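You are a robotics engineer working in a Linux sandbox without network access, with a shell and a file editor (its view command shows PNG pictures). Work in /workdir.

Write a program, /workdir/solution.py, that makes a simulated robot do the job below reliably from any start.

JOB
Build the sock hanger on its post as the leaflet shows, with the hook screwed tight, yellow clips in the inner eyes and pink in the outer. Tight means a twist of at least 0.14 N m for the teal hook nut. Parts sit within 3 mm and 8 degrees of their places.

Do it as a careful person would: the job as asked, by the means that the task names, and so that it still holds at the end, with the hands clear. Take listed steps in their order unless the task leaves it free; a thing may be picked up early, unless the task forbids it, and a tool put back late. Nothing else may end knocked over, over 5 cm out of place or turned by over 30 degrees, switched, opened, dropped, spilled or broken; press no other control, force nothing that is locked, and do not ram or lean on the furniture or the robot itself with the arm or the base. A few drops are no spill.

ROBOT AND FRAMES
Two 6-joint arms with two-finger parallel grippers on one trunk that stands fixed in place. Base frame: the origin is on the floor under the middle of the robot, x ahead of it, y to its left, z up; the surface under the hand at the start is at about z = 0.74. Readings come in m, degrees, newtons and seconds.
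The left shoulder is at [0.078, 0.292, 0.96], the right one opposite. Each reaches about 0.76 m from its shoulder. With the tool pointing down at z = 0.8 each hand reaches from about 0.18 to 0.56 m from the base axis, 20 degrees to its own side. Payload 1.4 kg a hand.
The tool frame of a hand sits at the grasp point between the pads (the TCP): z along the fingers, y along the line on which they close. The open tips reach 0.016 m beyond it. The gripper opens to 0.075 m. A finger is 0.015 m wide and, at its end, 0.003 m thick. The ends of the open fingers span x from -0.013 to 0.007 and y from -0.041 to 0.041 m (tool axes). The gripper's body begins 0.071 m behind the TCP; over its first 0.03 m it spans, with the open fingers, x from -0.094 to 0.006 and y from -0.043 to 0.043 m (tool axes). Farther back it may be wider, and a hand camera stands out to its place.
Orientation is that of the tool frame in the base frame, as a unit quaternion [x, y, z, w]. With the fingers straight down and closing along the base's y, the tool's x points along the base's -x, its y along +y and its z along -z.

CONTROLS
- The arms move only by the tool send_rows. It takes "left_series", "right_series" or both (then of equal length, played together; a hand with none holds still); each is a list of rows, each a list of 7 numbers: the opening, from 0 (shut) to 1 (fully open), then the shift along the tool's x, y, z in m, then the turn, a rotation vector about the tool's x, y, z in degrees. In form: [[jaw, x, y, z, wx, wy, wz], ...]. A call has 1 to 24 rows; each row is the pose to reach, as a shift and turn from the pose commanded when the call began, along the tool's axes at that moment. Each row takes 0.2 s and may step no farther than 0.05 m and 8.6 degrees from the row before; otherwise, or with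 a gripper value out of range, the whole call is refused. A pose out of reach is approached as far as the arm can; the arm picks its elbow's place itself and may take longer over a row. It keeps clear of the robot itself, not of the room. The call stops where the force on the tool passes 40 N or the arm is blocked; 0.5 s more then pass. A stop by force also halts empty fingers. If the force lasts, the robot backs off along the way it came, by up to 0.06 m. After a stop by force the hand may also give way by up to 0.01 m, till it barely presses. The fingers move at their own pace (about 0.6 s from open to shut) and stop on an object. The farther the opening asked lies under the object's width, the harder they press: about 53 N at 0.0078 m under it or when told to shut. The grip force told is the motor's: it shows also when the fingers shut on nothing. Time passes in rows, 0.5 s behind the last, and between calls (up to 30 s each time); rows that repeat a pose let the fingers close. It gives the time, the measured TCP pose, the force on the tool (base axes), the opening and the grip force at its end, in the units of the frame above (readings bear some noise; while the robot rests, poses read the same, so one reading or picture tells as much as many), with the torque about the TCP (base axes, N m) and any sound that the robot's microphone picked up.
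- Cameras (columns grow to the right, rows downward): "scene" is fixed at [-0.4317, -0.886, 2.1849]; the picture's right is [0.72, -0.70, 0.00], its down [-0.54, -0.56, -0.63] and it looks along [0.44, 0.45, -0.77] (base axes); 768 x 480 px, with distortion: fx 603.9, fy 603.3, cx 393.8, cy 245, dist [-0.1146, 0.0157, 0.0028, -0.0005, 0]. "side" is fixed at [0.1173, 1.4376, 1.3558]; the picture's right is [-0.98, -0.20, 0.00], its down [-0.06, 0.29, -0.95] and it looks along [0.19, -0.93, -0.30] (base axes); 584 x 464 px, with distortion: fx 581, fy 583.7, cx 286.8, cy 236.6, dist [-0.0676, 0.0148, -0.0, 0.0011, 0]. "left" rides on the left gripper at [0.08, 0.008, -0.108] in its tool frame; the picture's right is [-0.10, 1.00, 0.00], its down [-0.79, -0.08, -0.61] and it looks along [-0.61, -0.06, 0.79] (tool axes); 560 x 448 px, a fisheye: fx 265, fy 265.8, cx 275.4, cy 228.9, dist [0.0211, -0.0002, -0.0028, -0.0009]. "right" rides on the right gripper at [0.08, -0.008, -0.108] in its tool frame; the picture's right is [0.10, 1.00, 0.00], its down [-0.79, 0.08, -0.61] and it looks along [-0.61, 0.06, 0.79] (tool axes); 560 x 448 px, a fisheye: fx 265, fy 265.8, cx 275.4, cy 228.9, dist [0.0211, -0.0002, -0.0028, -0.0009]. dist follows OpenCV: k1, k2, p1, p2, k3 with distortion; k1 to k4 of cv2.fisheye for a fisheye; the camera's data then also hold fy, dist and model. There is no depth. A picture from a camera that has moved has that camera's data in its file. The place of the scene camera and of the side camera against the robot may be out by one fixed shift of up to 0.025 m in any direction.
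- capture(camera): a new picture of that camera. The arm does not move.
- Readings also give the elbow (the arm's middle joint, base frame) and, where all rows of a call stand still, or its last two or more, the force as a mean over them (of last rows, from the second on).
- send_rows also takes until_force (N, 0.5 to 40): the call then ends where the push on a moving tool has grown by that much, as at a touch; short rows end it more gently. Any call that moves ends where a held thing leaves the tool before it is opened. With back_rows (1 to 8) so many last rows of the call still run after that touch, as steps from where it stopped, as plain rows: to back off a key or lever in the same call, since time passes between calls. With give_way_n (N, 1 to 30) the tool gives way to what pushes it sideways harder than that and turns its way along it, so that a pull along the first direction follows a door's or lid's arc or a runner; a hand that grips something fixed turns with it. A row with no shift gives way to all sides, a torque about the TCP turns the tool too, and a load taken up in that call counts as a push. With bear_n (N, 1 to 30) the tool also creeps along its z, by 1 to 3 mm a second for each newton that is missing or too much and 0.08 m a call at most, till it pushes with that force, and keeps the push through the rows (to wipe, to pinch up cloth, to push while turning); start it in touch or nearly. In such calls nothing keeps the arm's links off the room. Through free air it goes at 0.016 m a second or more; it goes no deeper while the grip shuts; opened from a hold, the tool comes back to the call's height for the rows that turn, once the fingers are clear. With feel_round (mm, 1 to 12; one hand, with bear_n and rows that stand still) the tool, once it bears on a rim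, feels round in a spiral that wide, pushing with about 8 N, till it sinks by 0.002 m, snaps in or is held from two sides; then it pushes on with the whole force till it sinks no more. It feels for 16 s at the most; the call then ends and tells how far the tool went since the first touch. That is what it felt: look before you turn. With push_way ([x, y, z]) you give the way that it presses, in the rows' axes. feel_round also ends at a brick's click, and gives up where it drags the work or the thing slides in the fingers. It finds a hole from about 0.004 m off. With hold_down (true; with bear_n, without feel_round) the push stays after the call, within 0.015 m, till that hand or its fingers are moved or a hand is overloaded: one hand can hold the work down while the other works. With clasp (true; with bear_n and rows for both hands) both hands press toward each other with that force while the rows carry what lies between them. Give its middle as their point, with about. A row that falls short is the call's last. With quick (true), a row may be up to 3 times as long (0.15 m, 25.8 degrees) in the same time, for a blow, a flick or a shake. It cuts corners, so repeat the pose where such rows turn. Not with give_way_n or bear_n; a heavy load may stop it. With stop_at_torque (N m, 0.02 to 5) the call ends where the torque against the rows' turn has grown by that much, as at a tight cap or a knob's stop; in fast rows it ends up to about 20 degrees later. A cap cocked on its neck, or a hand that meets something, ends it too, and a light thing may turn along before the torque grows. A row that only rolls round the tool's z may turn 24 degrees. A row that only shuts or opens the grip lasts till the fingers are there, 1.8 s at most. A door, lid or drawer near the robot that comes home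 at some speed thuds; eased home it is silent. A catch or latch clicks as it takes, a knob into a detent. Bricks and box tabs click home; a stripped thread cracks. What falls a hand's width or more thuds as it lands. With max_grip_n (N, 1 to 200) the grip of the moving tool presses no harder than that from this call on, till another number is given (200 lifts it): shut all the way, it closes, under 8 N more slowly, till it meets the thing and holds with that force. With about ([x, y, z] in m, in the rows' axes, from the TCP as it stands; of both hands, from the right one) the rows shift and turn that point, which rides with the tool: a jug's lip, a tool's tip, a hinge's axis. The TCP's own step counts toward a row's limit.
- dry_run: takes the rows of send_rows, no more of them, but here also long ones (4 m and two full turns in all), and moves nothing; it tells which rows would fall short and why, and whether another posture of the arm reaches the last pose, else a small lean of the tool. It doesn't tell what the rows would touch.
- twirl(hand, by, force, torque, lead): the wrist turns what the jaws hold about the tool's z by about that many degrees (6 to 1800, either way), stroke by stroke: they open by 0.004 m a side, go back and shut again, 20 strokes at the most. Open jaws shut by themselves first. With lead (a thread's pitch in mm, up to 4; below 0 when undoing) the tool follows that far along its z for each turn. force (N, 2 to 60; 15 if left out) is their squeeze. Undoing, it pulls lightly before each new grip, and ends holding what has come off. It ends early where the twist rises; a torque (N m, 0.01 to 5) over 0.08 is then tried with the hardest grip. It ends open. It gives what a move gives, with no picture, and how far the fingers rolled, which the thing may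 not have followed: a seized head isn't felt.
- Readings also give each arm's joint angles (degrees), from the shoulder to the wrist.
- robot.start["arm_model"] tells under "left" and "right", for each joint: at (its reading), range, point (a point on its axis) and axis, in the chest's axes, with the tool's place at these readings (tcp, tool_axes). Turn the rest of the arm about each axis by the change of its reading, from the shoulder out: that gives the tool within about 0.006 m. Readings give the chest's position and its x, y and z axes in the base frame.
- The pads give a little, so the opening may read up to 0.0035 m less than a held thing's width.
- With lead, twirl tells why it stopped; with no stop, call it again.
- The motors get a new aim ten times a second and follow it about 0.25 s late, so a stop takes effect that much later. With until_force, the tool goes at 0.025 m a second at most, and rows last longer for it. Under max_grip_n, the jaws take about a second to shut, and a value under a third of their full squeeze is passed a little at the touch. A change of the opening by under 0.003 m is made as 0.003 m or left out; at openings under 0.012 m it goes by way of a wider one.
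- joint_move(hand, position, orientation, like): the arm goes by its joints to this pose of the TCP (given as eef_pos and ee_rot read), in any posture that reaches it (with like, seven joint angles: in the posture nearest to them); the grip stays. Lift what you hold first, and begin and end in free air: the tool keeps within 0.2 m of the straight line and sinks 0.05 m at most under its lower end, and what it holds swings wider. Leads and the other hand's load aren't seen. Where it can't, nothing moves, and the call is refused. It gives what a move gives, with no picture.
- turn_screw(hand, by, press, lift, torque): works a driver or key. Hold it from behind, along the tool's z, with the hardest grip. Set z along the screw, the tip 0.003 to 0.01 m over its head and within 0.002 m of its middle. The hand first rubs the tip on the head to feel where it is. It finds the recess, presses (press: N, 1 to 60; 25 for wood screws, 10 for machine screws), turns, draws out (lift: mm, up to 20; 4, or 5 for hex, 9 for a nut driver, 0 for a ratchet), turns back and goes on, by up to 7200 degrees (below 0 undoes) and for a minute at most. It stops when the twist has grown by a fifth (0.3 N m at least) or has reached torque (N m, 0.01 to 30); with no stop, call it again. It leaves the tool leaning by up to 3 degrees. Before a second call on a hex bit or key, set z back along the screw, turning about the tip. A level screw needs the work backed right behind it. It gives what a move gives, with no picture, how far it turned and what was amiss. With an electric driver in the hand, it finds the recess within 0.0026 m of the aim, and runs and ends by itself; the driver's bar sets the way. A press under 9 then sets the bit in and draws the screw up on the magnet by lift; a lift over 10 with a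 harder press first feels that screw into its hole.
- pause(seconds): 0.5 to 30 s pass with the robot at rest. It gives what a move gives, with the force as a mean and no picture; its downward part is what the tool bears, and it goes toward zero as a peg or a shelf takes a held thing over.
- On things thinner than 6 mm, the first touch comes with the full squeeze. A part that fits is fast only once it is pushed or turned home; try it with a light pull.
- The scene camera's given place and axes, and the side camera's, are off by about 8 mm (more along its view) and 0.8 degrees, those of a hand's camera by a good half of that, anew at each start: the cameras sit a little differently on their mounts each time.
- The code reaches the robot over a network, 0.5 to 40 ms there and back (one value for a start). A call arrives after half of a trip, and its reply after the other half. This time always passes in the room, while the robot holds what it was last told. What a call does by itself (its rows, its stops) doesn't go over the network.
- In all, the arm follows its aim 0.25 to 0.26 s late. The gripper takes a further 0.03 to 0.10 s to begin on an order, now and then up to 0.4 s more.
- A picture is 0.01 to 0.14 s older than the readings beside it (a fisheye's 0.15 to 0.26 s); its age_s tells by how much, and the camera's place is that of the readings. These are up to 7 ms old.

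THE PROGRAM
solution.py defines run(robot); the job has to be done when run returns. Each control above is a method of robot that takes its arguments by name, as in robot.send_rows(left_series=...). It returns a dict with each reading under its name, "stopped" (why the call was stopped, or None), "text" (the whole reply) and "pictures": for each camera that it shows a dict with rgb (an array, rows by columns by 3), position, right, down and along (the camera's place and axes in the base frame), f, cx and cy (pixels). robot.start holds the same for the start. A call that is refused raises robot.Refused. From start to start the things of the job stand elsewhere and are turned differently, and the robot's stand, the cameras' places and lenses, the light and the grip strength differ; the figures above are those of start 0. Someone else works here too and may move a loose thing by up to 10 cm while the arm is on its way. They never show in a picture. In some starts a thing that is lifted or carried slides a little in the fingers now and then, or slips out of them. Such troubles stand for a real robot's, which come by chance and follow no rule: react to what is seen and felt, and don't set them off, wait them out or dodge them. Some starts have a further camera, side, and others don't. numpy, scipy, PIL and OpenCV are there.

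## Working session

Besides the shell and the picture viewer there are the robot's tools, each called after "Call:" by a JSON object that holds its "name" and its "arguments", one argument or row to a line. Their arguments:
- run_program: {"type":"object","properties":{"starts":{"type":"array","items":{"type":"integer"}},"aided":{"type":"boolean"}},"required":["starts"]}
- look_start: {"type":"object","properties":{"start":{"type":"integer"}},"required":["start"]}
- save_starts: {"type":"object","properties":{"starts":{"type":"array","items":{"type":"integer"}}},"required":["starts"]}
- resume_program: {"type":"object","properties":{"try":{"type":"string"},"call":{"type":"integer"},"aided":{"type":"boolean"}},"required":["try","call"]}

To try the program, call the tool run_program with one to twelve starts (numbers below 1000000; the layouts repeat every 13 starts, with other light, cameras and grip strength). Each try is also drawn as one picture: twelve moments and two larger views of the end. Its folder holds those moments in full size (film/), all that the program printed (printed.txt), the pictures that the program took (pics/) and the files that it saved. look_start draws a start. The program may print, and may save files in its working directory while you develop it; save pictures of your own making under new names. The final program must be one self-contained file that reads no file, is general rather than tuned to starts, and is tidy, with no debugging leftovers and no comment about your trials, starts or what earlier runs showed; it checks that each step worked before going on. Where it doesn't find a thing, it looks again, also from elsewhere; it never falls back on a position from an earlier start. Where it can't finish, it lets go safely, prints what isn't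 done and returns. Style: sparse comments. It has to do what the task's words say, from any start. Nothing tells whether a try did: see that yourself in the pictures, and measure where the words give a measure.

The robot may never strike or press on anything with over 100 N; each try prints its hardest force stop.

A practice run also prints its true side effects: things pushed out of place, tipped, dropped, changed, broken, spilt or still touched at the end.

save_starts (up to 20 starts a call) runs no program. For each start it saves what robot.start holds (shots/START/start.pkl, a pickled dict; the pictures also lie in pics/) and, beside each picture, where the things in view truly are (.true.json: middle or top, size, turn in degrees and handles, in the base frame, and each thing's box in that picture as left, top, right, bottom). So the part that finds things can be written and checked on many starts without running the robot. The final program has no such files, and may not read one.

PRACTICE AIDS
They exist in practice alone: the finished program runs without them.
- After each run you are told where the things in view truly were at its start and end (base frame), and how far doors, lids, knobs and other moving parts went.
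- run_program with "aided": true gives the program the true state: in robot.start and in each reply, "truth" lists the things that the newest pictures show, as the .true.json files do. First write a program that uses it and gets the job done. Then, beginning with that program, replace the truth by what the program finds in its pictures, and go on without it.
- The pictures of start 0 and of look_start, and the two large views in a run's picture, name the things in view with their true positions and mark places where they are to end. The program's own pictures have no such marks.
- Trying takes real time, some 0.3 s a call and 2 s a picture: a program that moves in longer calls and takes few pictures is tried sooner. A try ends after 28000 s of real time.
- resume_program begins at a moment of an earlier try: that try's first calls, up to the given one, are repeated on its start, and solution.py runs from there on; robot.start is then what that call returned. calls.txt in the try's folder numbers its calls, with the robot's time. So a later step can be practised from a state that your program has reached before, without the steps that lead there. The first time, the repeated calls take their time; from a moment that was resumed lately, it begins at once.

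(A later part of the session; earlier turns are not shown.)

```bash
cd /workdir && cat src/g_plan.py
```

```text
from f_world import *


# ---------------------------------------------------------------- planning

BACK = placed(0, 0, -30)


def surface(shape, count, keep=lambda points: points[:, 0] < 9):
    cloud = np.random.default_rng(0).uniform(shape.low, shape.high, (150000, 3))
    cloud = np.concatenate([shape.edges[:, 0], cloud[abs(shape.distance(cloud) + 0.4 * MM) < 0.4 * MM][:4000]])
    return thinned(cloud[keep(cloud)], count)


def hand_points():
    """Rows of a point on the hand, the side of the finger that it rides on, and the room that it needs."""
    camera = Shape([box(BLACK, (-20, 20), (-28, 28), (-36, 4), placed(80, 0, -108) @ spin(EY, -37 * DEG)),
                    box(BLACK, (10, 80), (-25, 25), (-150, -112))])
    body = Shape([box(BLACK, (-94, 7), (-43, 43), (-110, -71)), box(BLACK, (-90, 7), (-22, 22), (-71, -55)),
                  box(BLACK, (-84, 0), (-42, 42), (-270, -110))])
    groups = [(surface(camera, 70), 0, 4), (surface(body, 200, lambda p: p[:, 2] > -0.112), 0, 2),
              (surface(body, 50, lambda p: p[:, 2] < -0.112), 0, 10)]
    for side, finger in FINGERS.items():
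        groups += [(surface(finger, 60, lambda p: p[:, 2] > -0.01), side, 0),
                   (surface(finger, 100, lambda p: p[:, 2] < -0.01), side, 1)]
    return np.array([[*point, side, room * MM] for points, side, room in groups for point in points])


HAND = hand_points()
HAND_CORNERS = HAND[np.unique((HAND[:, :3] @ Rotation.random(300, 0).as_matrix()[:, 0].T).argmax(0))]


def hand_cloud(width, points=HAND):
    return points[:, :3] + np.asarray(width)[..., None, None] / 2 * points[:, 3:4] * EY


class Grasps:
    """Ways to hold a kind of part: the tool's pose in the part's frame, the width there, and a cost."""

    DEPTHS = [(0, 2, 0.0), (1, 7, 0.2), (2, 10, 0.7), (3, 12.5, 1.5)]
    SPARES = [(14, 0), (7, 1)]

    def __init__(self, kind, pinches):
        rows = []
        for pinch, width, cost, swings in pinches:
            pinch = pinch @ spin(EY, math.pi - np.radians(swings))
            for x, z, shallow in self.DEPTHS[:3 if width > 20 and kind is not DISC else 4]:
                rows += [(pose, width * MM, (width + spare) * MM, cost + shallow + tight) for pose in pinch @ placed(-x, 0, -z)
                         for spare, tight in self.SPARES[:2 if kind in CLIPS else 1]]
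        poses, widths, openings, costs = map(np.array, zip(*rows))
        fits = np.ones(len(poses), bool)
        for back, width, least in ((0, widths, -1.6), (0, openings, 1.5), (15, openings, 1.5), (30, openings, 1.5)):
            points = apply(poses @ placed(0, 0, -back), hand_cloud(width))
            fits &= kind.shape.distance(points.reshape(-1, 3)).reshape(len(poses), -1).min(1) > least * MM
        self.poses, self.widths, self.openings, self.costs = poses[fits], widths[fits], openings[fits], costs[fits]


ABOVE, AROUND, SIDES = np.arange(-60, 61, 10), np.arange(-180, 180, 10), np.r_[-140:-39:20, 40:141:20]
PINCHES = {
    ARM: [(placed(x, 0, 5, turn), 14, cost, ABOVE) for turn in (0, math.pi) for x, cost in ((22, 0.2), (28, 0), (80, 1), (86, 1))],
    DISC: [(placed(0, 0, 4), 57, 0, ABOVE)],
    NUT: [(placed(0, 0, 9) @ turn, 27.6, 0.5, AROUND) for turn in turns(24)]
    + [(placed(0, 0, RING_HEIGHT + RING - 4) @ turn, 7, 0, ABOVE) for turn in turns(2)]
    + [(placed(0, 0, RING_HEIGHT, math.pi / 2) @ turn, 46.8, 2, AROUND) for turn in turns(2)]
    + [(placed(0, 0, RING_HEIGHT, math.pi / 2) @ spin(EX, angle * DEG) @ placed(0, RING, 0) @ turn, 8, 3, SIDES)
       for angle in range(-30, 181, 30) for turn in turns(2)],
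    **{kind: [(placed(0, 0, z, math.pi / 2), width, cost, AROUND) for z, width, cost in ((7, 21.2, 0), (-27, 11, 2), (-47, 10, 3))]
       for kind in CLIPS}}
GRASPS = {kind: Grasps(kind, pinches) for kind, pinches in PINCHES.items()}
LAST_RESORTS = {
    ARM: [(placed(x, 0, 5) @ spin(EX, turn), width, 1) for x in (0, 10, 40, 70, 98)
          for turn, width in ((0, 14), (math.pi / 2, 10), (math.pi, 14), (-math.pi / 2, 10))]
    + [(placed(x, 0, 5) @ turn, 26, 2) for x in (INNER_EYE, OUTER_EYE) for turn in turns(2)],
    DISC: [(placed(18, 0, 4) @ spin(EX, turn), 8, 2) for turn in (math.pi / 2, -math.pi / 2)],
    NUT: [],
    **{kind: [(placed(0, 0, z), 13.5 + z / 12, 1) for z in range(-56, -15, 4)]
       + [(placed(0, 0, z), width, 0.5) for z, width in ((-6, 16.4), (3, 21.2), (10, 21.2))] for kind in CLIPS}}


class Station:
    """A place for a part: its poses that come to the same, the way out, and the heights at which it has to go in."""

    def __init__(self, kind, pose, slide=np.zeros(3), cost=0.0, any_turn=False, entries=(), host=None):
        self.offset, self.cost, self.entries, self.host = pose, cost, entries, host
        pose = self.pose
        upright = abs(pose[2, 2]) > 0.6
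        if kind.round and not upright:
            level = frame(pose[:3, 3], along(pose[:3, 2], np.cross(EZ, pose[:3, 2])))
            self.poses = level @ kind.symmetries[[0, 1, 11, 12, 13, 23]]
        else:
            self.poses = pose @ (turns(24) if any_turn else kind.symmetries)
        self.slide = slide
        self.rise = slide + (72 if kind in CLIPS and upright else 28) * MM * EZ

    @property
    def pose(self):
        return self.host.face_up @ self.offset if self.host else self.offset


def stance_cost(arm, tools):
    """Low for a hand that points down with its joints well inside their limits."""
    joints = arm.calibration.rough_joints(tools)
    room, stretch = slack(joints) / DEG, np.maximum(50 - joints[..., 2] / DEG, 0)
    return np.where(room > 2, (np.maximum(14 - room, 0) / 10) ** 2 + (stretch / 18) ** 2 + 2 * (1 + tools[..., 2, 2]), np.inf)


def room_cost(room):
    return np.where(room > 0.6 * MM, 1.5 * (np.maximum(6 - room / MM, 0) / 5) ** 2, np.inf)


def spurned_cost(arm, tools, spurned):
    """Steers away from grasps that have failed."""
    return sum(3 * ((abs(tools - tool)[:, :3, :3].max((1, 2)) < 0.3) & (np.linalg.norm((tools - tool)[:, :3, 3], axis=1) < 15 * MM))
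               for other, tool in spurned if other is arm)


Step = namedtuple("Step", "arm tool hold width opening way_out target cost")


class Planner:
    STEP_COST = 5

    def __init__(self, world, arms):
        self.world, self.arms, self.spurned = world, arms, []

    def room(self, tools, width, without=None, far=8 * MM, points=HAND):
        distances = self.world.distance(apply(tools, hand_cloud(width, points)), without, far + 10 * MM)
        return np.minimum((distances - points[:, 4]).min(-1), far)

    def part_room(self, part, poses, far=15 * MM):
        return self.world.distance(apply(poses, part.kind.skin), part, far).min(-1)

    def exits(self, part):
        """Straight up if that is free; otherwise slides out from under what covers the part."""
        kind = part.kind
        straight = Station(kind, part.pose)
        least = min(self.part_room(part, part.pose), 0) - 0.7 * MM

        def free(station):
            way = np.concatenate([np.linspace(0 * EZ, station.slide, 8), np.linspace(station.slide, station.rise, 6)])
            room = self.part_room(part, shifted(part.pose, way))
            return room.min() > least and room[-3:].min() > 3 * MM

        if apart(kind, np.concatenate([kind.stows, PLACES[kind]]), part.pose).min() < 8 * MM or free(straight):
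            return [straight]
        found = []
        for way in turns(16)[:, :3, 0]:
            slides = (Station(kind, part.pose, (length * way + 2 * EZ) * MM, length / 40) for length in range(15, 110, 15))
            found += itertools.islice(filter(free, slides), 1)
        return found or [straight]

    def vacant(self, part, poses):
        rivals = CLIPS if part.kind in CLIPS else [part.kind]
        others = np.array([p.centre for p in self.world.parts if p is not part and p.kind in rivals] + [np.zeros(3)])
        return [i for i, pose in enumerate(poses) if np.linalg.norm(others - apply(pose, part.kind.centre), axis=1).min() > 22 * MM]

    def stows(self, part):
        """Free places in the racks, on the rails and on the pegs; those near a part that lies loose cost more."""
        kind = part.kind
        entries = {ARM: (), DISC: (8,), NUT: (11,)}.get(kind, ENTRIES[kind])
        lying = np.array([p.centre for p in self.world.parts if p is not part and p.centre[2] < 0.775] + [np.zeros(3)])
        poses = kind.stows[self.vacant(part, kind.stows)]
        crowding = np.exp(-(np.linalg.norm(poses[:, None, :3, 3] - lying, axis=-1) / 0.09) ** 2).sum(1) * (kind in CLIPS)
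        return [Station(kind, pose, cost=4 * cost, any_turn=kind is NUT, entries=entries) for pose, cost in zip(poses, crowding)
                if kind is not ARM or self.part_room(part, shifted(pose, 4 * MM * EZ)) > 3 * MM]

    def rests(self, part):
        """Free spots on the mat."""
        kind = part.kind
        lying = kind.rests[:1] if kind.round else kind.rests
        lying = (turns(1 if kind is DISC else 12)[:, None] @ lying).reshape(-1, 4, 4)
        lying = shifted(lying, -apply(lying, kind.centre[None])[:, 0] * [1, 1, 0])
        poses = np.concatenate([placed(x, y, MAT_TOP) @ lying for x in range(-125, 90, 50) for y in range(-140, 380, 65)])
        skin = apply(poses, kind.skin[:70])
        on_mat = on_board(skin, -5 * MM).all(1)
        poses, skin = poses[on_mat], skin[on_mat]
        skin[..., 2] = np.maximum(skin[..., 2], (MAT_TOP + 9) * MM)
        free = np.ones(len(poses), bool)
        for lift in (0, 15 * MM, 30 * MM):
            free &= self.world.distance(skin + lift * EZ, part, 10 * MM).min(1) > 8 * MM
        return [Station(kind, pose, cost=0.5) for pose in poses[free]]

    def visit_room(self, part, tools, widths, openings, slides, rises):
        """Room round the open hand as it comes in, and round the shut one on the part's way out."""
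        rooms = [self.room(tools @ placed(0, 0, -back), openings, part) for back in (0, 15, 30)]
        rooms += [self.room(shifted(tools, shift), widths, part) for shift in (slides / 2, slides, (slides + rises) / 2, rises)]
        return np.min(rooms, axis=0)

    def visit_cost(self, arm, tools, rises):
        return (stance_cost(arm, tools) + stance_cost(arm, shifted(tools, rises))
                + stance_cost(arm, tools @ BACK)) / 3

    def first_step(self, part, goals):
        """The first move of the cheapest chain of grasps that brings a part to one of the goals, or None."""
        exits = self.exits(part)
        step = self.cheapest(part, exits, goals, [])
        if step is None or step.cost > 2.4 * self.STEP_COST:
            stops = [s for s in self.stows(part) + self.rests(part) if apart(part.kind, s.pose, part.pose) > 10 * MM]
            step = self.cheapest(part, exits, goals, stops) or step
        return step

    def cheapest(self, part, exits, goals, stops):
        """Shortest path over visits (a station, a hand and a grasp); only promising ones are checked for room."""
        grasps, stations = GRASPS[part.kind], exits + goals + stops
        count = len(grasps.poses)
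        visits = []
        for s, station in enumerate(stations):
            rows = (station.poses[:, None, 2:3] @ grasps.poses)[:, :, 0]
            heights = np.einsum("vgi,gpi->vgp", rows[..., :3], hand_cloud(grasps.openings, HAND_CORNERS))
            floor = (MAT_TOP if station.pose[2, 3] > 0.757 or s >= len(exits) else TABLE_TOP) * MM
            room = (heights - HAND_CORNERS[:, 4]).min(-1) + rows[..., 3] - floor
            v, g = np.nonzero((room > 0.6 * MM) & (rows[..., 2] < 0.1))
            visits.append((np.full(len(g), s), g, station.poses[v] @ grasps.poses[g], room[v, g]))
        place, grasp, tools, room = map(np.concatenate, zip(*visits))
        slides, rises, extra = (np.array([getattr(s, name) for s in stations])[place] for name in ("slide", "rise", "cost"))
        base = np.array([self.visit_cost(arm, tools, rises) + extra + spurned_cost(arm, tools, self.spurned) for arm in self.arms])
        hand, visit = np.nonzero(np.isfinite(base))
        base, grip, at = base[hand, visit], hand * count + grasp[visit], place[visit]
        grip_cost = np.tile(grasps.costs, 2) + self.STEP_COST
        checked = np.zeros(len(room), bool)

        def least(index, values, size):
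            result = np.full(size, np.inf)
            np.minimum.at(result, index, values)
            return result

        def spread_from(first, last, cost):
            resting_cost = np.full(len(stations), np.inf)
            for _ in range(3):
                resting_cost[first:last] = 0
                holding_cost = least(grip, resting_cost[at] + cost, 2 * count)
                resting_cost = least(at, (holding_cost + grip_cost)[grip] + cost, len(stations))
            resting_cost[first:last] = 0
            return resting_cost, holding_cost

        def through(cost):
            come, come_held = spread_from(0, len(exits), cost)
            go, go_held = spread_from(len(exits), len(exits) + len(goals), cost)
            cost = cost + grip_cost[grip]
            return cost + come[at] + go_held[grip], cost + come_held[grip] + go[at], go

        for _ in range(60):
            cost = base + room_cost(room[visit])
            total = np.minimum(*through(cost)[:2])
            known = np.where(checked[visit], cost, np.inf)
            picks, _, go = through(known)
            picks = np.where(at < len(exits), picks, np.inf)
            if picks.min(initial=np.inf) <= total.min(initial=np.inf) + 0.3:
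                break
            total[checked[visit]] = np.inf
            batch = np.argsort(total)[:120]
            batch = np.unique(visit[batch[np.isfinite(total[batch])]])
            room[batch] = self.visit_room(part, tools[batch], grasps.widths[grasp[batch]], grasps.openings[grasp[batch]],
                                          slides[batch], rises[batch])
            checked[batch] = True
        if not np.isfinite(picks).any():
            return None
        pick = picks.argmin()
        put = np.where((grip == grip[pick]) & (at >= len(exits)), known + go[at], np.inf).argmin()
        g, source = grasp[visit[pick]], stations[at[pick]]
        way_out = [np.r_[shift, 0, 0, 0] for shift in (source.slide, source.rise) if shift.any()]
        return Step(self.arms[hand[pick]], tools[visit[pick]], inv(grasps.poses[g]), grasps.widths[g], grasps.openings[g],
                    way_out, stations[at[put]], picks[pick])

    def odd_pinches(self, part, count=200000):
        """Random pinches from above, more or less askew: hands, tool poses, holds once the part has swivelled, widths, costs."""
        kind, rng = part.kind, self.world.rng
        columns = list(zip(*PINCHES[kind] + LAST_RESORTS[kind]))
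        choice = rng.integers(len(columns[0]), size=count)
        pinches, widths, costs = (np.array(column)[choice] for column in columns)
        angles = rng.uniform(0, 2 * math.pi, (2, count))
        pads = part.pose @ spin(EZ, angles[0] * kind.round) @ pinches @ spin(EY, angles[1])
        keep = (pads[:, 2, 2] < -0.25) & (abs(pads[:, 2, 1]) < 0.55)
        pads, widths, costs = pads[keep], widths[keep] * MM, costs[keep]
        skews = rng.uniform(-1, 1, len(pads)) * rng.choice([15, 40, 65], len(pads)) * DEG
        swivels = frame(pads[:, :3, 3]) @ spin(EZ, skews) @ frame(-pads[:, :3, 3])
        floor = np.where(on_board(pads[:, :3, 3], 10 * MM), MAT_TOP, TABLE_TOP) * MM
        tips = swivels @ pads
        tips[:, 2, 3] = np.maximum(tips[:, 2, 3], floor + 4.5 * MM)
        tips = tips @ placed(-1.5, 0, -16)
        heights = apply(tips, hand_cloud(widths / np.cos(skews) + 10 * MM, HAND_CORNERS))[..., 2] - HAND_CORNERS[:, 4]
        depths = np.minimum((heights.min(1) - floor - 0.3 * MM) / -tips[:, 2, 2], 12 * MM)
        tools = tips @ frame(np.outer(depths, EZ))
        costs = costs + (skews / (15 * DEG)) ** 2 + (pads[:, 2, 1] / 0.3) ** 2 + (np.maximum(7 - depths / MM, 0) / 3) ** 2
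        costs = np.array([costs + stance_cost(arm, tools) + spurned_cost(arm, tools, self.spurned) for arm in self.arms])
        order = np.argsort(costs.min(0))
        order = order[(np.isfinite(costs).any(0) & (depths > 1.5 * MM))[order]]
        return [column[order] for column in (costs.argmin(0), tools, inv(tools) @ swivels @ part.pose, widths, costs.min(0))]

    def odd_steps(self, part):
        """Steps that only bring a part out into the open, for where no proper grasp fits."""
        hands, tools, holds, widths, costs = self.odd_pinches(part)
        for batch in np.array_split(np.arange(len(tools)), 1 + len(tools) // 1000):
            x, y, z = np.moveaxis(apply(inv(tools[batch]) @ part.pose, part.kind.shape.edges[::2, 0]) / MM, -1, 0)
            between = (z < 18) & (x < 9) & (x > np.interp(-z, -FINGER[:, 0], FINGER[:, 1]) - 2)
            low, high = np.where(between, y, 0).min(1) * MM, np.where(between, y, 0).max(1) * MM
            tools[batch] = tools[batch] @ frame(np.outer((low + high) / 2, EY))
            play = self.world.rng.uniform(4, 14, len(batch)) * MM
            openings = high - low + play
            room = np.where(openings < OPENING, play / 2, 0)
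            for back, points in ((3, HAND[::7]), (3, HAND), (12, HAND), (21, HAND), (30, HAND)):
                left = room > 0.8 * MM
                room[left] = np.minimum(room[left], self.room(tools[batch[left]] @ placed(0, 0, -back), openings[left], part, points=points))
            totals = costs[batch] + 2 * room_cost(room)
            for k in np.argsort(totals)[:min(5, np.isfinite(totals).sum())]:
                i, arm = batch[k], self.arms[hands[batch[k]]]
                way_out, cost = self.way_out(arm, part, tools[i], holds[i], widths[i])
                if np.isfinite(cost + stance_cost(arm, tools[i] @ BACK)):
                    yield Step(arm, tools[i], holds[i], widths[i], openings[k], way_out, None, totals[k] + cost)

    def odd_step(self, part):
        steps = itertools.chain.from_iterable(self.odd_steps(part) for _ in range(10))
        return min(itertools.islice(steps, 8), key=lambda step: step.cost, default=None)

    def way_out(self, arm, part, tool, hold, width, count=150):
        """Steps of the tool that lift a part a little, draw it aside and raise it; and their cost."""
        rng = self.world.rng
        lift = np.outer(rng.uniform(4, 25, count) * MM, np.r_[EZ, 0, 0, 0])
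        aside = np.c_[rng.normal(0, 45 * MM, (count, 2)), np.zeros(count), rng.normal(0, 12 * DEG, (count, 3)) * (rng.random((count, 1)) < 0.6)]
        aside *= rng.random((count, 1))
        corners = np.stack([lift, lift + aside, lift + aside + np.r_[70 * MM * EZ, 0, 0, 0]], axis=1)
        shares = np.array([np.interp(np.r_[0:2.01:0.2], range(3), row) for row in np.eye(3)]).T
        tools = nudged(tool, (shares @ corners).reshape(-1, 6)).reshape(count, -1, 4, 4)
        cost = stance_cost(arm, tools).mean(1) + np.linalg.norm(aside * [25, 25, 0, 3, 3, 2], axis=1)
        start = min(self.part_room(part, tool @ hold), 0)
        left = np.nonzero(np.isfinite(cost))[0]
        rooms = np.full((2, count), np.inf)
        for k in (8, 10, 6, 7, 9, 5, 3, 1, 4, 2, 0):
            rooms[0, left] = np.minimum(rooms[0, left], self.part_room(part, tools[left, k] @ hold) - (start - 2 * MM) * (k < 6))
            left = left[rooms[0, left] > 0.6 * MM]
            rooms[1, left] = np.minimum(rooms[1, left], self.room(tools[left, k], width, part))
            left = left[rooms[1, left] > 0.6 * MM]
        cost += room_cost(rooms).sum(0) - start / (2 * MM)
        return list(corners[cost.argmin()]), cost.min()

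    def landing(self, arm, count=20000):
        """A tool pose that lays the held part on a free spot of the mat, as flat as the hold allows; or None."""
        part, rng = arm.held, self.world.rng
        tools = tool_pose(rng.uniform([-0.14, -0.17, 0], [0.1, 0.38, 0], (count, 3)), rng.uniform(-2.4, 2.4, count),
                          rng.uniform(-0.6, 1.3, count), rng.normal(0, 0.25, count))
        skin = apply(tools @ arm.hold, part.kind.skin[:80])
        hand = apply(tools, hand_cloud(arm.opening, HAND_CORNERS))[..., 2] - HAND_CORNERS[:, 4]
        rise = (MAT_TOP + 1.5) * MM - np.minimum(skin[..., 2].min(1), hand.min(1))
        tools[:, 2, 3] += rise
        poses = tools @ arm.hold
        centres = apply(poses, part.kind.centre[None])[:, 0]
        outward = unit((centres - arm.calibration.shoulder[:3, 3]) * [1, 1, 0])
        cost = self.visit_cost(arm, tools, 40 * MM * EZ) + centres[:, 2] / (2 * MM) + (poses[:, :3, 2] * outward).sum(1)
        cost[~on_board(skin, -10 * MM).all(1)] = np.inf
        best = np.argsort(cost)[:min(400, np.isfinite(cost).sum())]
        flat = skin[best, :30] * [1, 1, 0]
        near = [self.world.distance(flat + (MAT_TOP + height) * MM * EZ, part, height * MM).min(1) / MM for height in (10, 45)]
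        cost = cost[best] + np.where(near[0] > 8, (45 - near[1]) / 8, np.inf)
        best, cost = best[np.argsort(cost)[:40]], np.sort(cost)[:40]
        cost += room_cost(self.visit_room(part, tools[best], arm.width, arm.opening, np.zeros(3), 40 * MM * EZ))
        return tools[best[cost.argmin()]] if np.isfinite(cost).any() else None

    def best_pose(self, arm, station):
        """Of a station's poses, the one that suits the way the part is held; None if none does."""
        part = arm.held
        poses = station.pose @ turns(72) if part.kind.round else station.poses
        tools = poses @ inv(arm.hold)
        cost = self.visit_cost(arm, tools, station.rise)
        best = np.argsort(cost)[:min(40, np.isfinite(cost).sum())]
        if not len(best):
            return None
        cost = cost[best] + room_cost(self.visit_room(part, tools[best], arm.width, arm.opening, station.slide, station.rise) + 1.2 * MM)
        return poses[best[cost.argmin()]] if np.isfinite(cost.min()) else None

    def path_room(self, arm, joints):
        tools = arm.calibration.tool(arm.q, arm.way) @ inv(forward(arm.hand, arm.q + arm.calibration.state[6:12]))
        tools = tools @ forward(arm.hand, joints + arm.calibration.state[6:12])
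        room = self.room(tools, arm.width, arm.held, 14 * MM)
        return np.minimum(room, self.part_room(arm.held, tools @ arm.hold)) if arm.held else room

    def route(self, arm, goal):
        """Corners of a path among the joints that keeps the hand and its load clear, or None."""
        def raised(q, shift):
            return np.clip(inverse(arm.hand, shifted(forward(arm.hand, q), shift)), *(LIMITS + [DEG, -DEG]).T)

        def clear(corners):
            joints = [np.linspace(a, b, 2 + int(np.linalg.norm((b - a) * [0.5, 0.5, 0.4, 0.25, 0.2, 0.1]) / (8 * MM)))
                      for a, b in zip([arm.q] + corners, corners)]
            joints = np.concatenate(joints)
            way = forward(arm.hand, joints)[:, :3, 3]
            need = np.min([end - 1.5 * MM + 0.2 * np.linalg.norm(way - way[i], axis=1) for i, end in zip((0, -1), ends)], axis=0)
            return (self.path_room(arm, joints) > np.minimum(need, 12 * MM)).all()

        ends = self.path_room(arm, np.array([arm.q, goal]))
        rng = self.world.rng
        paths = [[goal]]
        for height in (25, 50, 80, 120):
            first, last = raised(arm.q, height * MM * EZ), raised(goal, height * MM * EZ)
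            paths += [[first, goal], [last, goal], [first, last, goal]]
        for _ in range(40):
            shifts = rng.normal([-10, 0, 70], [30, 30, 30], (3, 3)) * MM
            paths.append([raised(arm.q, shifts[0] / 2), raised((arm.q + goal) / 2, shifts[1] + 40 * MM * EZ), raised(goal, shifts[2] / 2), goal])
        return next(filter(clear, paths), None)

    def viewpoint(self, arms, points, before, lowest, reach=0.22):
        """An arm and its joints for a clear view of the points, from another side than the views before."""
        rng, middle, count = self.world.rng, points.mean(0), 1500
        options = []
        for arm in arms:
            tools = tool_pose(np.zeros(3), rng.uniform(-2, 2, count), rng.uniform(-0.4, 0.9, count), rng.normal(0, 0.3, count))
            cameras = tools @ arm.mount
            sight = cameras[:, :3, :3] @ unit(np.array([0, -0.3, 1]))
            distance = reach * rng.uniform(0.85, 1.7, count)
            eyes = middle - sight * distance[:, None]
            tools[:, :3, 3] = eyes - cameras[:, :3, 3]
            cost = stance_cost(arm, tools) + 3 * distance / reach + 8 * np.maximum(sight[:, 2] + 0.7, 0)
            cost[tools[:, 2, 3] < lowest] = np.inf
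            for view in before:
                cost += 6 * np.exp((sight @ unit(middle - view.pose[:3, 3]) - 1) / 0.08)
            best = np.argsort(cost)[:min(50, np.isfinite(cost).sum())]
            scene = Scene(self.world.items())
            for i in best[self.room(tools[best], OPENING, far=25 * MM) > 20 * MM] if len(best) else ():
                seen = scene.cast(eyes[i], unit(points - eyes[i]))[0] > np.linalg.norm(points - eyes[i], axis=1) - 3 * MM
                options.append((cost[i] - 5 * seen.mean(), arm, tools[i]))
        _, arm, tool = min(options, key=lambda option: option[0], default=(0, None, None))
        return arm, arm and arm.calibration.joints(tool, arm.way)
```

```bash
cd /workdir && cat src/i_skills.py src/j_build.py src/dbg.py build.py
```

```text
from h_job import *


# ---------------------------------------------------------------- taking and putting

def unspun(kind, pose, like):
    """The pose of a round part, turned about its own axis to be like another."""
    return frame(pose[:3, 3], along(pose[:3, 2], like[:3, 0])) if kind.round else pose


class Handler(Worker):
    """Takes parts and puts them down, watching each step."""

    def confirm(self, part, views, prior, cover, spans=(12, 6, 3), least=0.55):
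        """Fits a part near a pose; None if the pictures show that it isn't there."""
        kind = part.kind
        fit = self.world.fit(kind, views, prior, cover, part, spans=spans)
        fit.pose = unspun(kind, fit.pose, prior)
        absence = self.world.absence(kind, views, fit.pose, part)
        log("confirm", kind.name, "%.2f" % fit.share, fit.count, "abs %.2f" % absence, gap(fit.pose, prior) / U)  # dbg
        return fit if absence < 0.15 and (fit.share > least or fit.total < 16) else None

    def refit(self, part, views, shift=0.8, turn=0.8):
        fit = self.confirm(part, views, part.pose, part.cover + doubt(part.kind, part.pose, shift, turn))
        if fit is None:
            raise Mishap(f"the {part.kind.name} is not where it was")
        part.pose, part.cover = fit.pose, fit.cover

    def watch_hold(self, arm):
        """Looks at the board and at the part in the fingers."""
        part, view = arm.held, self.look(arm)
        if not arm.gripping:
            raise Mishap(f"the {part.kind.name} slipped out")
        to_board = lever(part.pose[:3, 3] - arm.tool[:3, 3]) @ np.kron(np.eye(2), arm.tool[:3, :3])
        fits = []
        for shift, turn, span in (((0.7, 0.3, 0.7), (1, 2, 1), 10), ((5, 0.6, 5), (4, 12, 4), 30)):
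            cover = to_board @ spread(shift, turn) @ to_board.T + doubt(part.kind, part.pose, 0, 0)
            fits.append(self.confirm(part, [view], part.pose, cover, (span, 6, 3), 0.35))
            if fits[-1] and fits[-1].share > 0.8:
                break
        fit = max(fits, key=lambda fit: fit.share + 0.1 * (fit is fits[0]) if fit else -1)
        if fit is None:
            raise Mishap(f"the {part.kind.name} is askew in the fingers")
        part.pose, arm.hold = fit.pose, inv(arm.tool) @ fit.pose
        truth(part)  # dbg
        return view

    def reach(self, arm, tool, **options):
        if not arm.glide(tool, **options):
            raise Mishap("the hand was held up")

    def take(self, part, step):
        arm, grasp = step.arm, inv(part.pose) @ step.tool
        self.park(self.arms[arm is self.arms[0]])
        arm.set_jaw(step.opening)
        self.travel(arm, arm.calibration.joints(step.tool @ BACK, arm.way))
        for back in (16, 0):
            self.refit(part, [self.look(arm)])
            self.reach(arm, part.pose @ grasp @ placed(0, 0, -back))
        miss = apply(inv(part.pose @ grasp), arm.tool[:3, 3])
        arm.opening = step.opening
        arm.set_jaw(0)
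        log("grip", "%.1f of %.1f" % (arm.width / MM, step.width / MM), "miss", miss / MM)  # dbg
        if not max(3 * MM, step.width - 6 * MM) < arm.width < step.width + 4 * MM:
            raise Mishap(f"the {part.kind.name} was not caught")
        arm.held, arm.grip, arm.hold = part, arm.width, frame(miss * [-1, 0, -1]) @ step.hold
        start = arm.tool
        for move in step.way_out:
            self.reach(arm, nudged(start, move), free=move is step.way_out[-1])
        self.watch_hold(arm)

    def line_up(self, arm, station, place, height):
        """Brings the held part to a height over its place, until it is seen to be there; False if it slid in the fingers."""
        part, hold = arm.held, arm.hold
        tip = -height * MM * EZ * (part.kind in CLIPS)
        for tries in (2, 1, 0):
            self.reach(arm, shifted(station.pose @ place, (height + 2.5) * MM * EZ) @ inv(arm.hold))
            view = self.watch_hold(arm)
            if station.host:
                self.refit(station.host, [view], 0.3, 0.2)
            if apart(part.kind, hold, arm.hold) > 6 * MM:
                return False
            miss = apply(part.pose - station.pose @ place, tip)
            log("line", miss / MM - (height + 2.5) * EZ, gap(part.pose, station.pose @ place)[3:] / DEG)  # dbg
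            if np.linalg.norm(miss[:2]) < (2 if height > 50 else 0.9) * MM or not tries:
                return True
            self.reach(arm, shifted(station.pose @ place, (height + 12) * MM * EZ) @ inv(arm.hold))

    def put(self, arm, station):
        part = arm.held
        for _ in range(5):
            pose, hold = self.planner.best_pose(arm, station), arm.hold
            if pose is None:
                break
            place = inv(station.pose) @ pose
            self.travel(arm, arm.calibration.joints(shifted(pose, station.rise) @ inv(hold), arm.way))
            self.watch_hold(arm)
            if apart(part.kind, hold, arm.hold) > 6 * MM:
                continue
            if all(self.line_up(arm, station, place, height) for height in station.entries):
                pose = station.pose @ place
                arm.glide(shifted(pose, -1.5 * MM * EZ) @ inv(arm.hold), pace=5 * MM, free=False)
                self.watch_hold(arm)
                log("seat", gap(part.pose, pose) / U, arm.reading("contact_force"))  # dbg
                if part.pose[2, 3] - pose[2, 3] < 2.5 * MM or not station.entries:
                    return self.let_go(arm, pose)
            self.reach(arm, shifted(arm.tool, (pose[2, 3] + station.rise[2] - part.pose[2, 3]) * EZ))
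        raise Mishap(f"the {part.kind.name} did not go in")

    def set_down(self, arm):
        """Lays the held part on the mat, however it is held."""
        tool = self.planner.landing(arm)
        if tool is None:
            raise Mishap(f"there is no room to put the {arm.held.kind.name} down")
        self.travel(arm, arm.calibration.joints(shifted(tool, 40 * MM * EZ), arm.way))
        self.look(arm)
        arm.glide(tool, pace=5 * MM, free=False)
        self.let_go(arm, arm.tool @ arm.hold)

    def let_go(self, arm, pose):
        part, arm.held = arm.held, None
        arm.set_jaw(arm.opening)
        part.pose, part.cover = pose, doubt(part.kind, pose, (0.8, 0.8, 2.5), 1.5)
        self.reach(arm, arm.tool @ BACK)
        self.refit(part, [self.look(arm)])
        truth(part)  # dbg

    def free_hands(self):
        """After a mishap: puts down what is still held, opens the fingers and draws back."""
        for arm in self.arms:
            if arm.held and arm.gripping:
                with contextlib.suppress(Mishap):
                    arm.glide(shifted(arm.tool, 20 * MM * EZ))
                    self.set_down(arm)
            arm.held = None
            if arm.jaw == 0:
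                arm.set_jaw(arm.opening)
            if self.planner.room(arm.tool, arm.width, far=20 * MM) < 15 * MM:
                arm.glide(arm.tool @ BACK)
from i_skills import *


# ---------------------------------------------------------------- the job

TIGHT = 0.3
STROKE = 90 * DEG
ON_STUD = spread((0.3, 0.3, 1.5), (0.5, 0.5, 8))


def heading(pose):
    return math.atan2(pose[1, 0], pose[0, 0])


def hook_grip(nut, turn, pitch, up=0.0):
    return tool_pose([0, 0, nut.pose[2, 3] + (RING_HEIGHT - 4) * MM + up], turn, pitch)


def roll(arm, nut, start, end, pitch, up=0.0, **options):
    shares = np.linspace(0, 1, 2 + int(abs(end - start) / (6 * DEG)))[1:]
    return arm.trace([hook_grip(nut, start + (end - start) * share, pitch, up) for share in shares], **options)


class Builder(Handler):
    def __init__(self, robot):
        super().__init__(robot)
        self.tight, self.twists = False, []

    def places(self, kind):
        if kind in CLIPS:
            return [Station(kind, EYES[kind], entries=ENTRIES[kind], host=host) for host in self.world.of(ARM) if self.seated(host)]
        return [Station(kind, pose, any_turn=kind is NUT, entries=ENTRIES[kind]) for pose in PLACES[kind]]

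    def seated(self, part):
        kind = part.kind
        for pose in (station.pose @ twin for station in self.places(kind) for twin in kind.symmetries[:1 if kind.round else 2]):
            miss, axes = (part.pose - pose)[:3, 3] / MM, (part.pose * pose)[:3, :3].sum(0)
            if (np.hypot(*miss[:2]) < 3 and -3 - THREAD * (kind is NUT) < miss[2] < 3
                    and axes[0 if kind is ARM else 2:].min() > math.cos(6 * DEG)):
                return True
        return False

    def unseated(self, kind):
        return [part for part in self.world.of(kind) if not self.seated(part)]

    def carry(self, part, step):
        """Does one step; after a mishap it frees the hands and looks for the part again."""
        log("STEP", part.kind.name, show(part.pose), step.arm.hand, desc(step.tool), "c%.1f" % step.cost, step.target and show(step.target.pose))  # dbg
        try:
            self.take(part, step)
            self.put(step.arm, step.target) if step.target else self.set_down(step.arm)
        except Mishap as mishap:
            print(f"Trying again: {mishap}.")
            log("MISHAP", mishap)  # dbg
            self.planner.spurned.append((step.arm, step.tool))
            self.free_hands()
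            self.find_again(step.target and step.target.host, part)
        checkpoint(self)  # dbg

    def find_again(self, *parts):
        for part in filter(None, parts):
            views = self.inspect(part.centre + AROUND_SPOT / 2, 2)
            try:
                self.refit(part, views, 2, 2)
            except Mishap:
                self.world.parts.remove(part)
                self.survey(part.centre)

    def advance(self, parts, goals):
        """Brings one of the parts a step nearer to one of its goals; False if no hand gets at any."""
        for plan in (lambda part: self.planner.first_step(part, goals(part)), self.planner.odd_step):
            steps = [(part, step) for part in parts for step in [plan(part)] if step]
            if steps:
                self.carry(*min(steps, key=lambda pair: pair[1].cost))
                return True
        return False

    def strays(self):
        return [part for kind in CLIPS for part in self.unseated(kind) if apart(kind, kind.stows, part.pose).min() > 6 * MM]

    def tidy(self):
        """Hangs stray clips in the racks while there is still room to turn them."""
        for _ in range(8 * len(self.strays())):
            if not self.advance(self.strays(), self.planner.stows):
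                return

    def install(self, kind):
        def goals(part):
            places = self.places(kind)
            return [places[i] for i in self.planner.vacant(part, [station.pose for station in places])]

        for _ in range(12 + 6 * kind.count):
            parts = self.unseated(kind)
            if not parts and not self.world.missing(kind):
                self.check([kind])
                if not self.unseated(kind) and not self.world.missing(kind):
                    return
            elif not self.advance([part for part in parts if goals(part)], goals):
                self.world.parts = [part for part in self.world.parts if part not in parts]
                self.survey()
        raise Mishap(f"not every {kind.name} could be put in its place")

    def check(self, kinds):
        """Looks the hanger over from two sides."""
        parts = [part for kind in kinds for part in self.world.of(kind)]
        views = self.inspect(np.array([part.centre for part in self.world.parts if self.seated(part)]), 2, lowest=0.9)
        for part in parts:
            try:
                self.refit(part, views, (1, 1, 2), 1.5)
                truth(part)  # dbg
            except Mishap:
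                self.find_again(part)

    def watch_nut(self, arm, nut):
        nut.pose, nut.cover = placed(0, 0, nut.pose[2, 3] / MM, heading(nut.pose)), ON_STUD
        self.refit(nut, [self.look(arm)])
        truth(nut)  # dbg

    def screw_stance(self, nut):
        """The hand, the middle heading and the pitch that leave the joints most room through a half turn."""
        def merit(stance):
            arm, middle, pitch = stance
            tools = hook_grip(nut, middle + np.linspace(-STROKE, STROKE, 9), pitch)
            return min(8 * DEG, *(slack(arm.calibration.joints(tool, arm.way)) for tool in tools)) - pitch / 10

        return max(((arm, math.atan2(*-arm.calibration.shoulder[1::-1, 3]) + lead * DEG, pitch * DEG)
                    for arm in self.arms for lead in (0, -10, 10) for pitch in range(20, 41, 5)), key=merit)

    def twist(self, back=1):
        """How far a recent torque reading lies over those of the freely running nut."""
        return self.twists[-back] - np.percentile(self.twists, 25) if len(self.twists) >= back else 0.0

    def stroke(self, arm, nut, turn, end, pitch):
        """Turns the gripped hook toward a heading, in short steps once it goes hard; gives the heading reached."""
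        stops, stopped = 0, False
        while turn > end + 2 * DEG and not self.tight:
            hard = stopped or self.twist() > 0.08
            goal = max(end, turn - (8 if hard else 60) * DEG)
            stopped = not roll(arm, nut, turn, goal, pitch, -MM, free=False, stop_at_torque=1.0 if hard else 0.3)
            stops += stopped
            if stops > 6 or not arm.gripping:
                raise Mishap("the hook does not turn")
            if stopped:
                turn += wrap(heading(arm.tool) + math.pi - turn)
            else:
                self.twists.append(arm.reading("torque")[2])
                turn, self.tight = goal, self.twist() > TIGHT and self.twist(2) > 0.7 * TIGHT
                log("  twist", round(turn / DEG), arm.reading("torque") * 100, "%.2f" % self.twist(), "%.1f" % ((arm.aim - arm.q)[5] / DEG))  # dbg
        return turn

    def screw(self, nut):
        """Turns the hook clockwise in half turns until the twist has grown enough."""
        arm, middle, pitch = self.screw_stance(nut)
        log("screw", arm.hand, middle / DEG, pitch / DEG)  # dbg

        def first_turn():
            return middle - STROKE + 12 * DEG + (heading(nut.pose) - middle + STROKE - 12 * DEG) % math.pi

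        turn, arm.opening = first_turn(), 64 * MM
        self.park(self.arms[arm is self.arms[0]])
        arm.set_jaw(arm.opening)
        self.travel(arm, arm.calibration.joints(hook_grip(nut, turn, pitch, 50 * MM), arm.way))
        self.watch_nut(arm, nut)
        self.reach(arm, hook_grip(nut, turn, pitch))
        for _ in range(16):
            self.watch_nut(arm, nut)
            turn += wrap(2 * (heading(nut.pose) - turn)) / 2
            self.reach(arm, hook_grip(nut, turn, pitch))
            arm.set_jaw(0)
            if not 3 * MM < arm.width < 10 * MM:
                raise Mishap("the hook was not caught")
            hold, arm.grip = inv(arm.tool) @ nut.pose, arm.width
            turn = self.stroke(arm, nut, turn, middle - STROKE, pitch)
            nut.pose = arm.tool @ hold
            arm.relax()
            arm.set_jaw(arm.opening)
            if self.tight:
                break
            roll(arm, nut, turn, first_turn(), pitch)
            turn = first_turn()
        self.watch_nut(arm, nut)
        self.reach(arm, hook_grip(nut, turn, pitch, 50 * MM))

    def tighten(self):
        for _ in range(4):
            self.install(NUT)
            nut, = self.world.of(NUT)
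            try:
                self.tight or self.screw(nut)
            except Mishap as mishap:
                print(f"Trying again: {mishap}.")
                log("MISHAP", mishap)  # dbg
                self.free_hands()
                self.find_again(nut)
            checkpoint(self)  # dbg
            if self.tight and self.seated(nut) and nut.pose[2, 3] < (NUT_SEAT + 2.5) * MM:
                return self.check([ARM])
            self.tight = False
        raise Mishap("the hook nut could not be screwed tight")

    def build(self):
        self.wake()
        self.survey()
        checkpoint(self)  # dbg
        self.assemble()

    def assemble(self):
        self.tidy()
        self.install(ARM)
        self.install(DISC)
        self.tighten()
        for _ in range(2):
            for kind in CLIPS:
                if self.unseated(kind) or self.world.missing(kind):
                    self.install(kind)
            self.check(KINDS)

    def undone(self):
        counts = {kind: len(self.unseated(kind)) + self.world.missing(kind) for kind in KINDS}
        return [f"{count} {kind.name}(s) not in place" for kind, count in counts.items() if count] + ["hook not tight"] * (not self.tight)


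def run(robot):
    builder = Builder(robot)
    try:
        builder.build()
    except (Mishap, robot.Refused) as mishap:
        print(f"Stopped: {mishap}.")
        builder.free_hands()
    for arm in builder.arms:
        with contextlib.suppress(Mishap, robot.Refused):
            builder.park(arm)
    print("Not done: " + "; ".join(builder.undone()) + "." if builder.undone() else "The sock hanger is built.")
from a_geom import *
import pickle,time,copy,os
np.set_printoptions(precision=1,suppress=True,linewidth=200)
U=np.r_[[MM]*3,[DEG]*3]
KEPT=[];T0=time.time();CLOCK=[None]
def log(*a):
    with open('log.txt','a') as f: print('%4d'%(time.time()-T0),CLOCK[0]() if CLOCK[0] else '',*a,file=f)
def show(T): return '%s z%s x%s'%((T[:3,3]/MM).round(1),np.array2string(T[:3,2],precision=2),np.array2string(T[:3,0],precision=2))
def desc(T): return 'at %s tilt %.0f head %.0f'%((T[:3,3]/MM).round(),math.acos(min(1,-T[2,2]))/DEG,math.atan2(-T[0,1],T[1,1])/DEG)
def keep(v):
    v=copy.copy(v);v.rgb=v.rgb.astype(np.uint8);os.makedirs('views',exist_ok=True);KEPT.append(0);pickle.dump(v,open('views/%03d.pkl'%(len(KEPT)-1),'wb'))

STATE=dict(truth=None,calls=0)
def truth(part):
    tr=STATE['truth']
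    if not tr: return
    hub=STATE.setdefault('hub',None) or next((t['centre'] for t in tr if t['name']=='hanger hub'),None)
    if hub is None: return
    STATE['hub']=hub;sh=part.kind.shape;mine=apply(part.pose,(sh.low+sh.high)/2)
    c=[(np.array(t['centre'])-[hub[0],hub[1],0],t) for t in tr if part.kind.name.split()[-1] in t['name'] and (part.kind.name.split()[0] in t['name'])]
    if c:
        p,t=min(c,key=lambda x:np.linalg.norm(x[0]-mine));log('   TRUTH',p/MM,'yaw',t.get('yaw'),'tilt',t.get('tilt'),'mine-true',(mine-p)/MM)
class Proxy:
    def __init__(s,robot): s.robot=robot;s.start=robot.start;s.Refused=robot.Refused;s.t=robot.start.get('t',0);CLOCK[0]=lambda:'c%d t%.0f'%(STATE['calls'],s.t);STATE['truth']=robot.start.get('truth')
    def __getattr__(s,name):
        def f(**kw):
            r=getattr(s.robot,name)(**kw);STATE['calls']+=1;s.t=r.get('t',s.t);STATE['truth']=r.get('truth',STATE['truth'])
            if name!='capture':
                with open('replies.txt','a') as o: print('---',STATE['calls'],name,{k:v for k,v in kw.items() if 'series' not in k},'\n',r.get('text'),file=o)
                if r.get('stopped'): log('STOPPED',r['stopped'])
                if r.get('sound') or r.get('heard'): log('SOUND',r.get('sound') or r.get('heard'))
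            return r
        return f
def checkpoint(w):
    import c_models as c,io
    class P(pickle.Pickler):
        def persistent_id(s,o):
            if isinstance(o,c.Kind): return o.name
            if isinstance(o,Proxy): return 'robot'
            if isinstance(o,dict) and 'pictures' in o: return 'reply'
    os.makedirs('cp',exist_ok=True)
    with open('cp/%d.pkl'%STATE['calls'],'wb') as f: P(f).dump((w,STATE['calls'],STATE.get('hub')))
    log('CHECKPOINT',STATE['calls'])
def restore(file,robot):
    import c_models as c
    class P(pickle.Unpickler):
        def persistent_load(s,n): return robot if n=='robot' else (robot and robot.start) if n=='reply' else next(k for k in c.KINDS if k.name==n)
    w,STATE['calls'],STATE['hub']=P(open(file,'rb')).load();return w
def record(*a):
    with open('moves.pkl','ab') as f: pickle.dump((STATE['calls'],)+a,f)
import glob,re
out=[]
for f in sorted(glob.glob('/workdir/src/[a-z]_*.py')):
    t=''.join(l for l in open(f) if not re.match(r'from \w+ import \*',l) and not l.rstrip().endswith('# dbg'))
    out.append(t.strip('\n'))
head='"""Builds the sock hanger: arms, disc and hook nut on the hub, then the clips in the eyes."""\n\n'
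open('/workdir/final.py','w').write(head+'\n\n\n'.join(out)+'\n')
```

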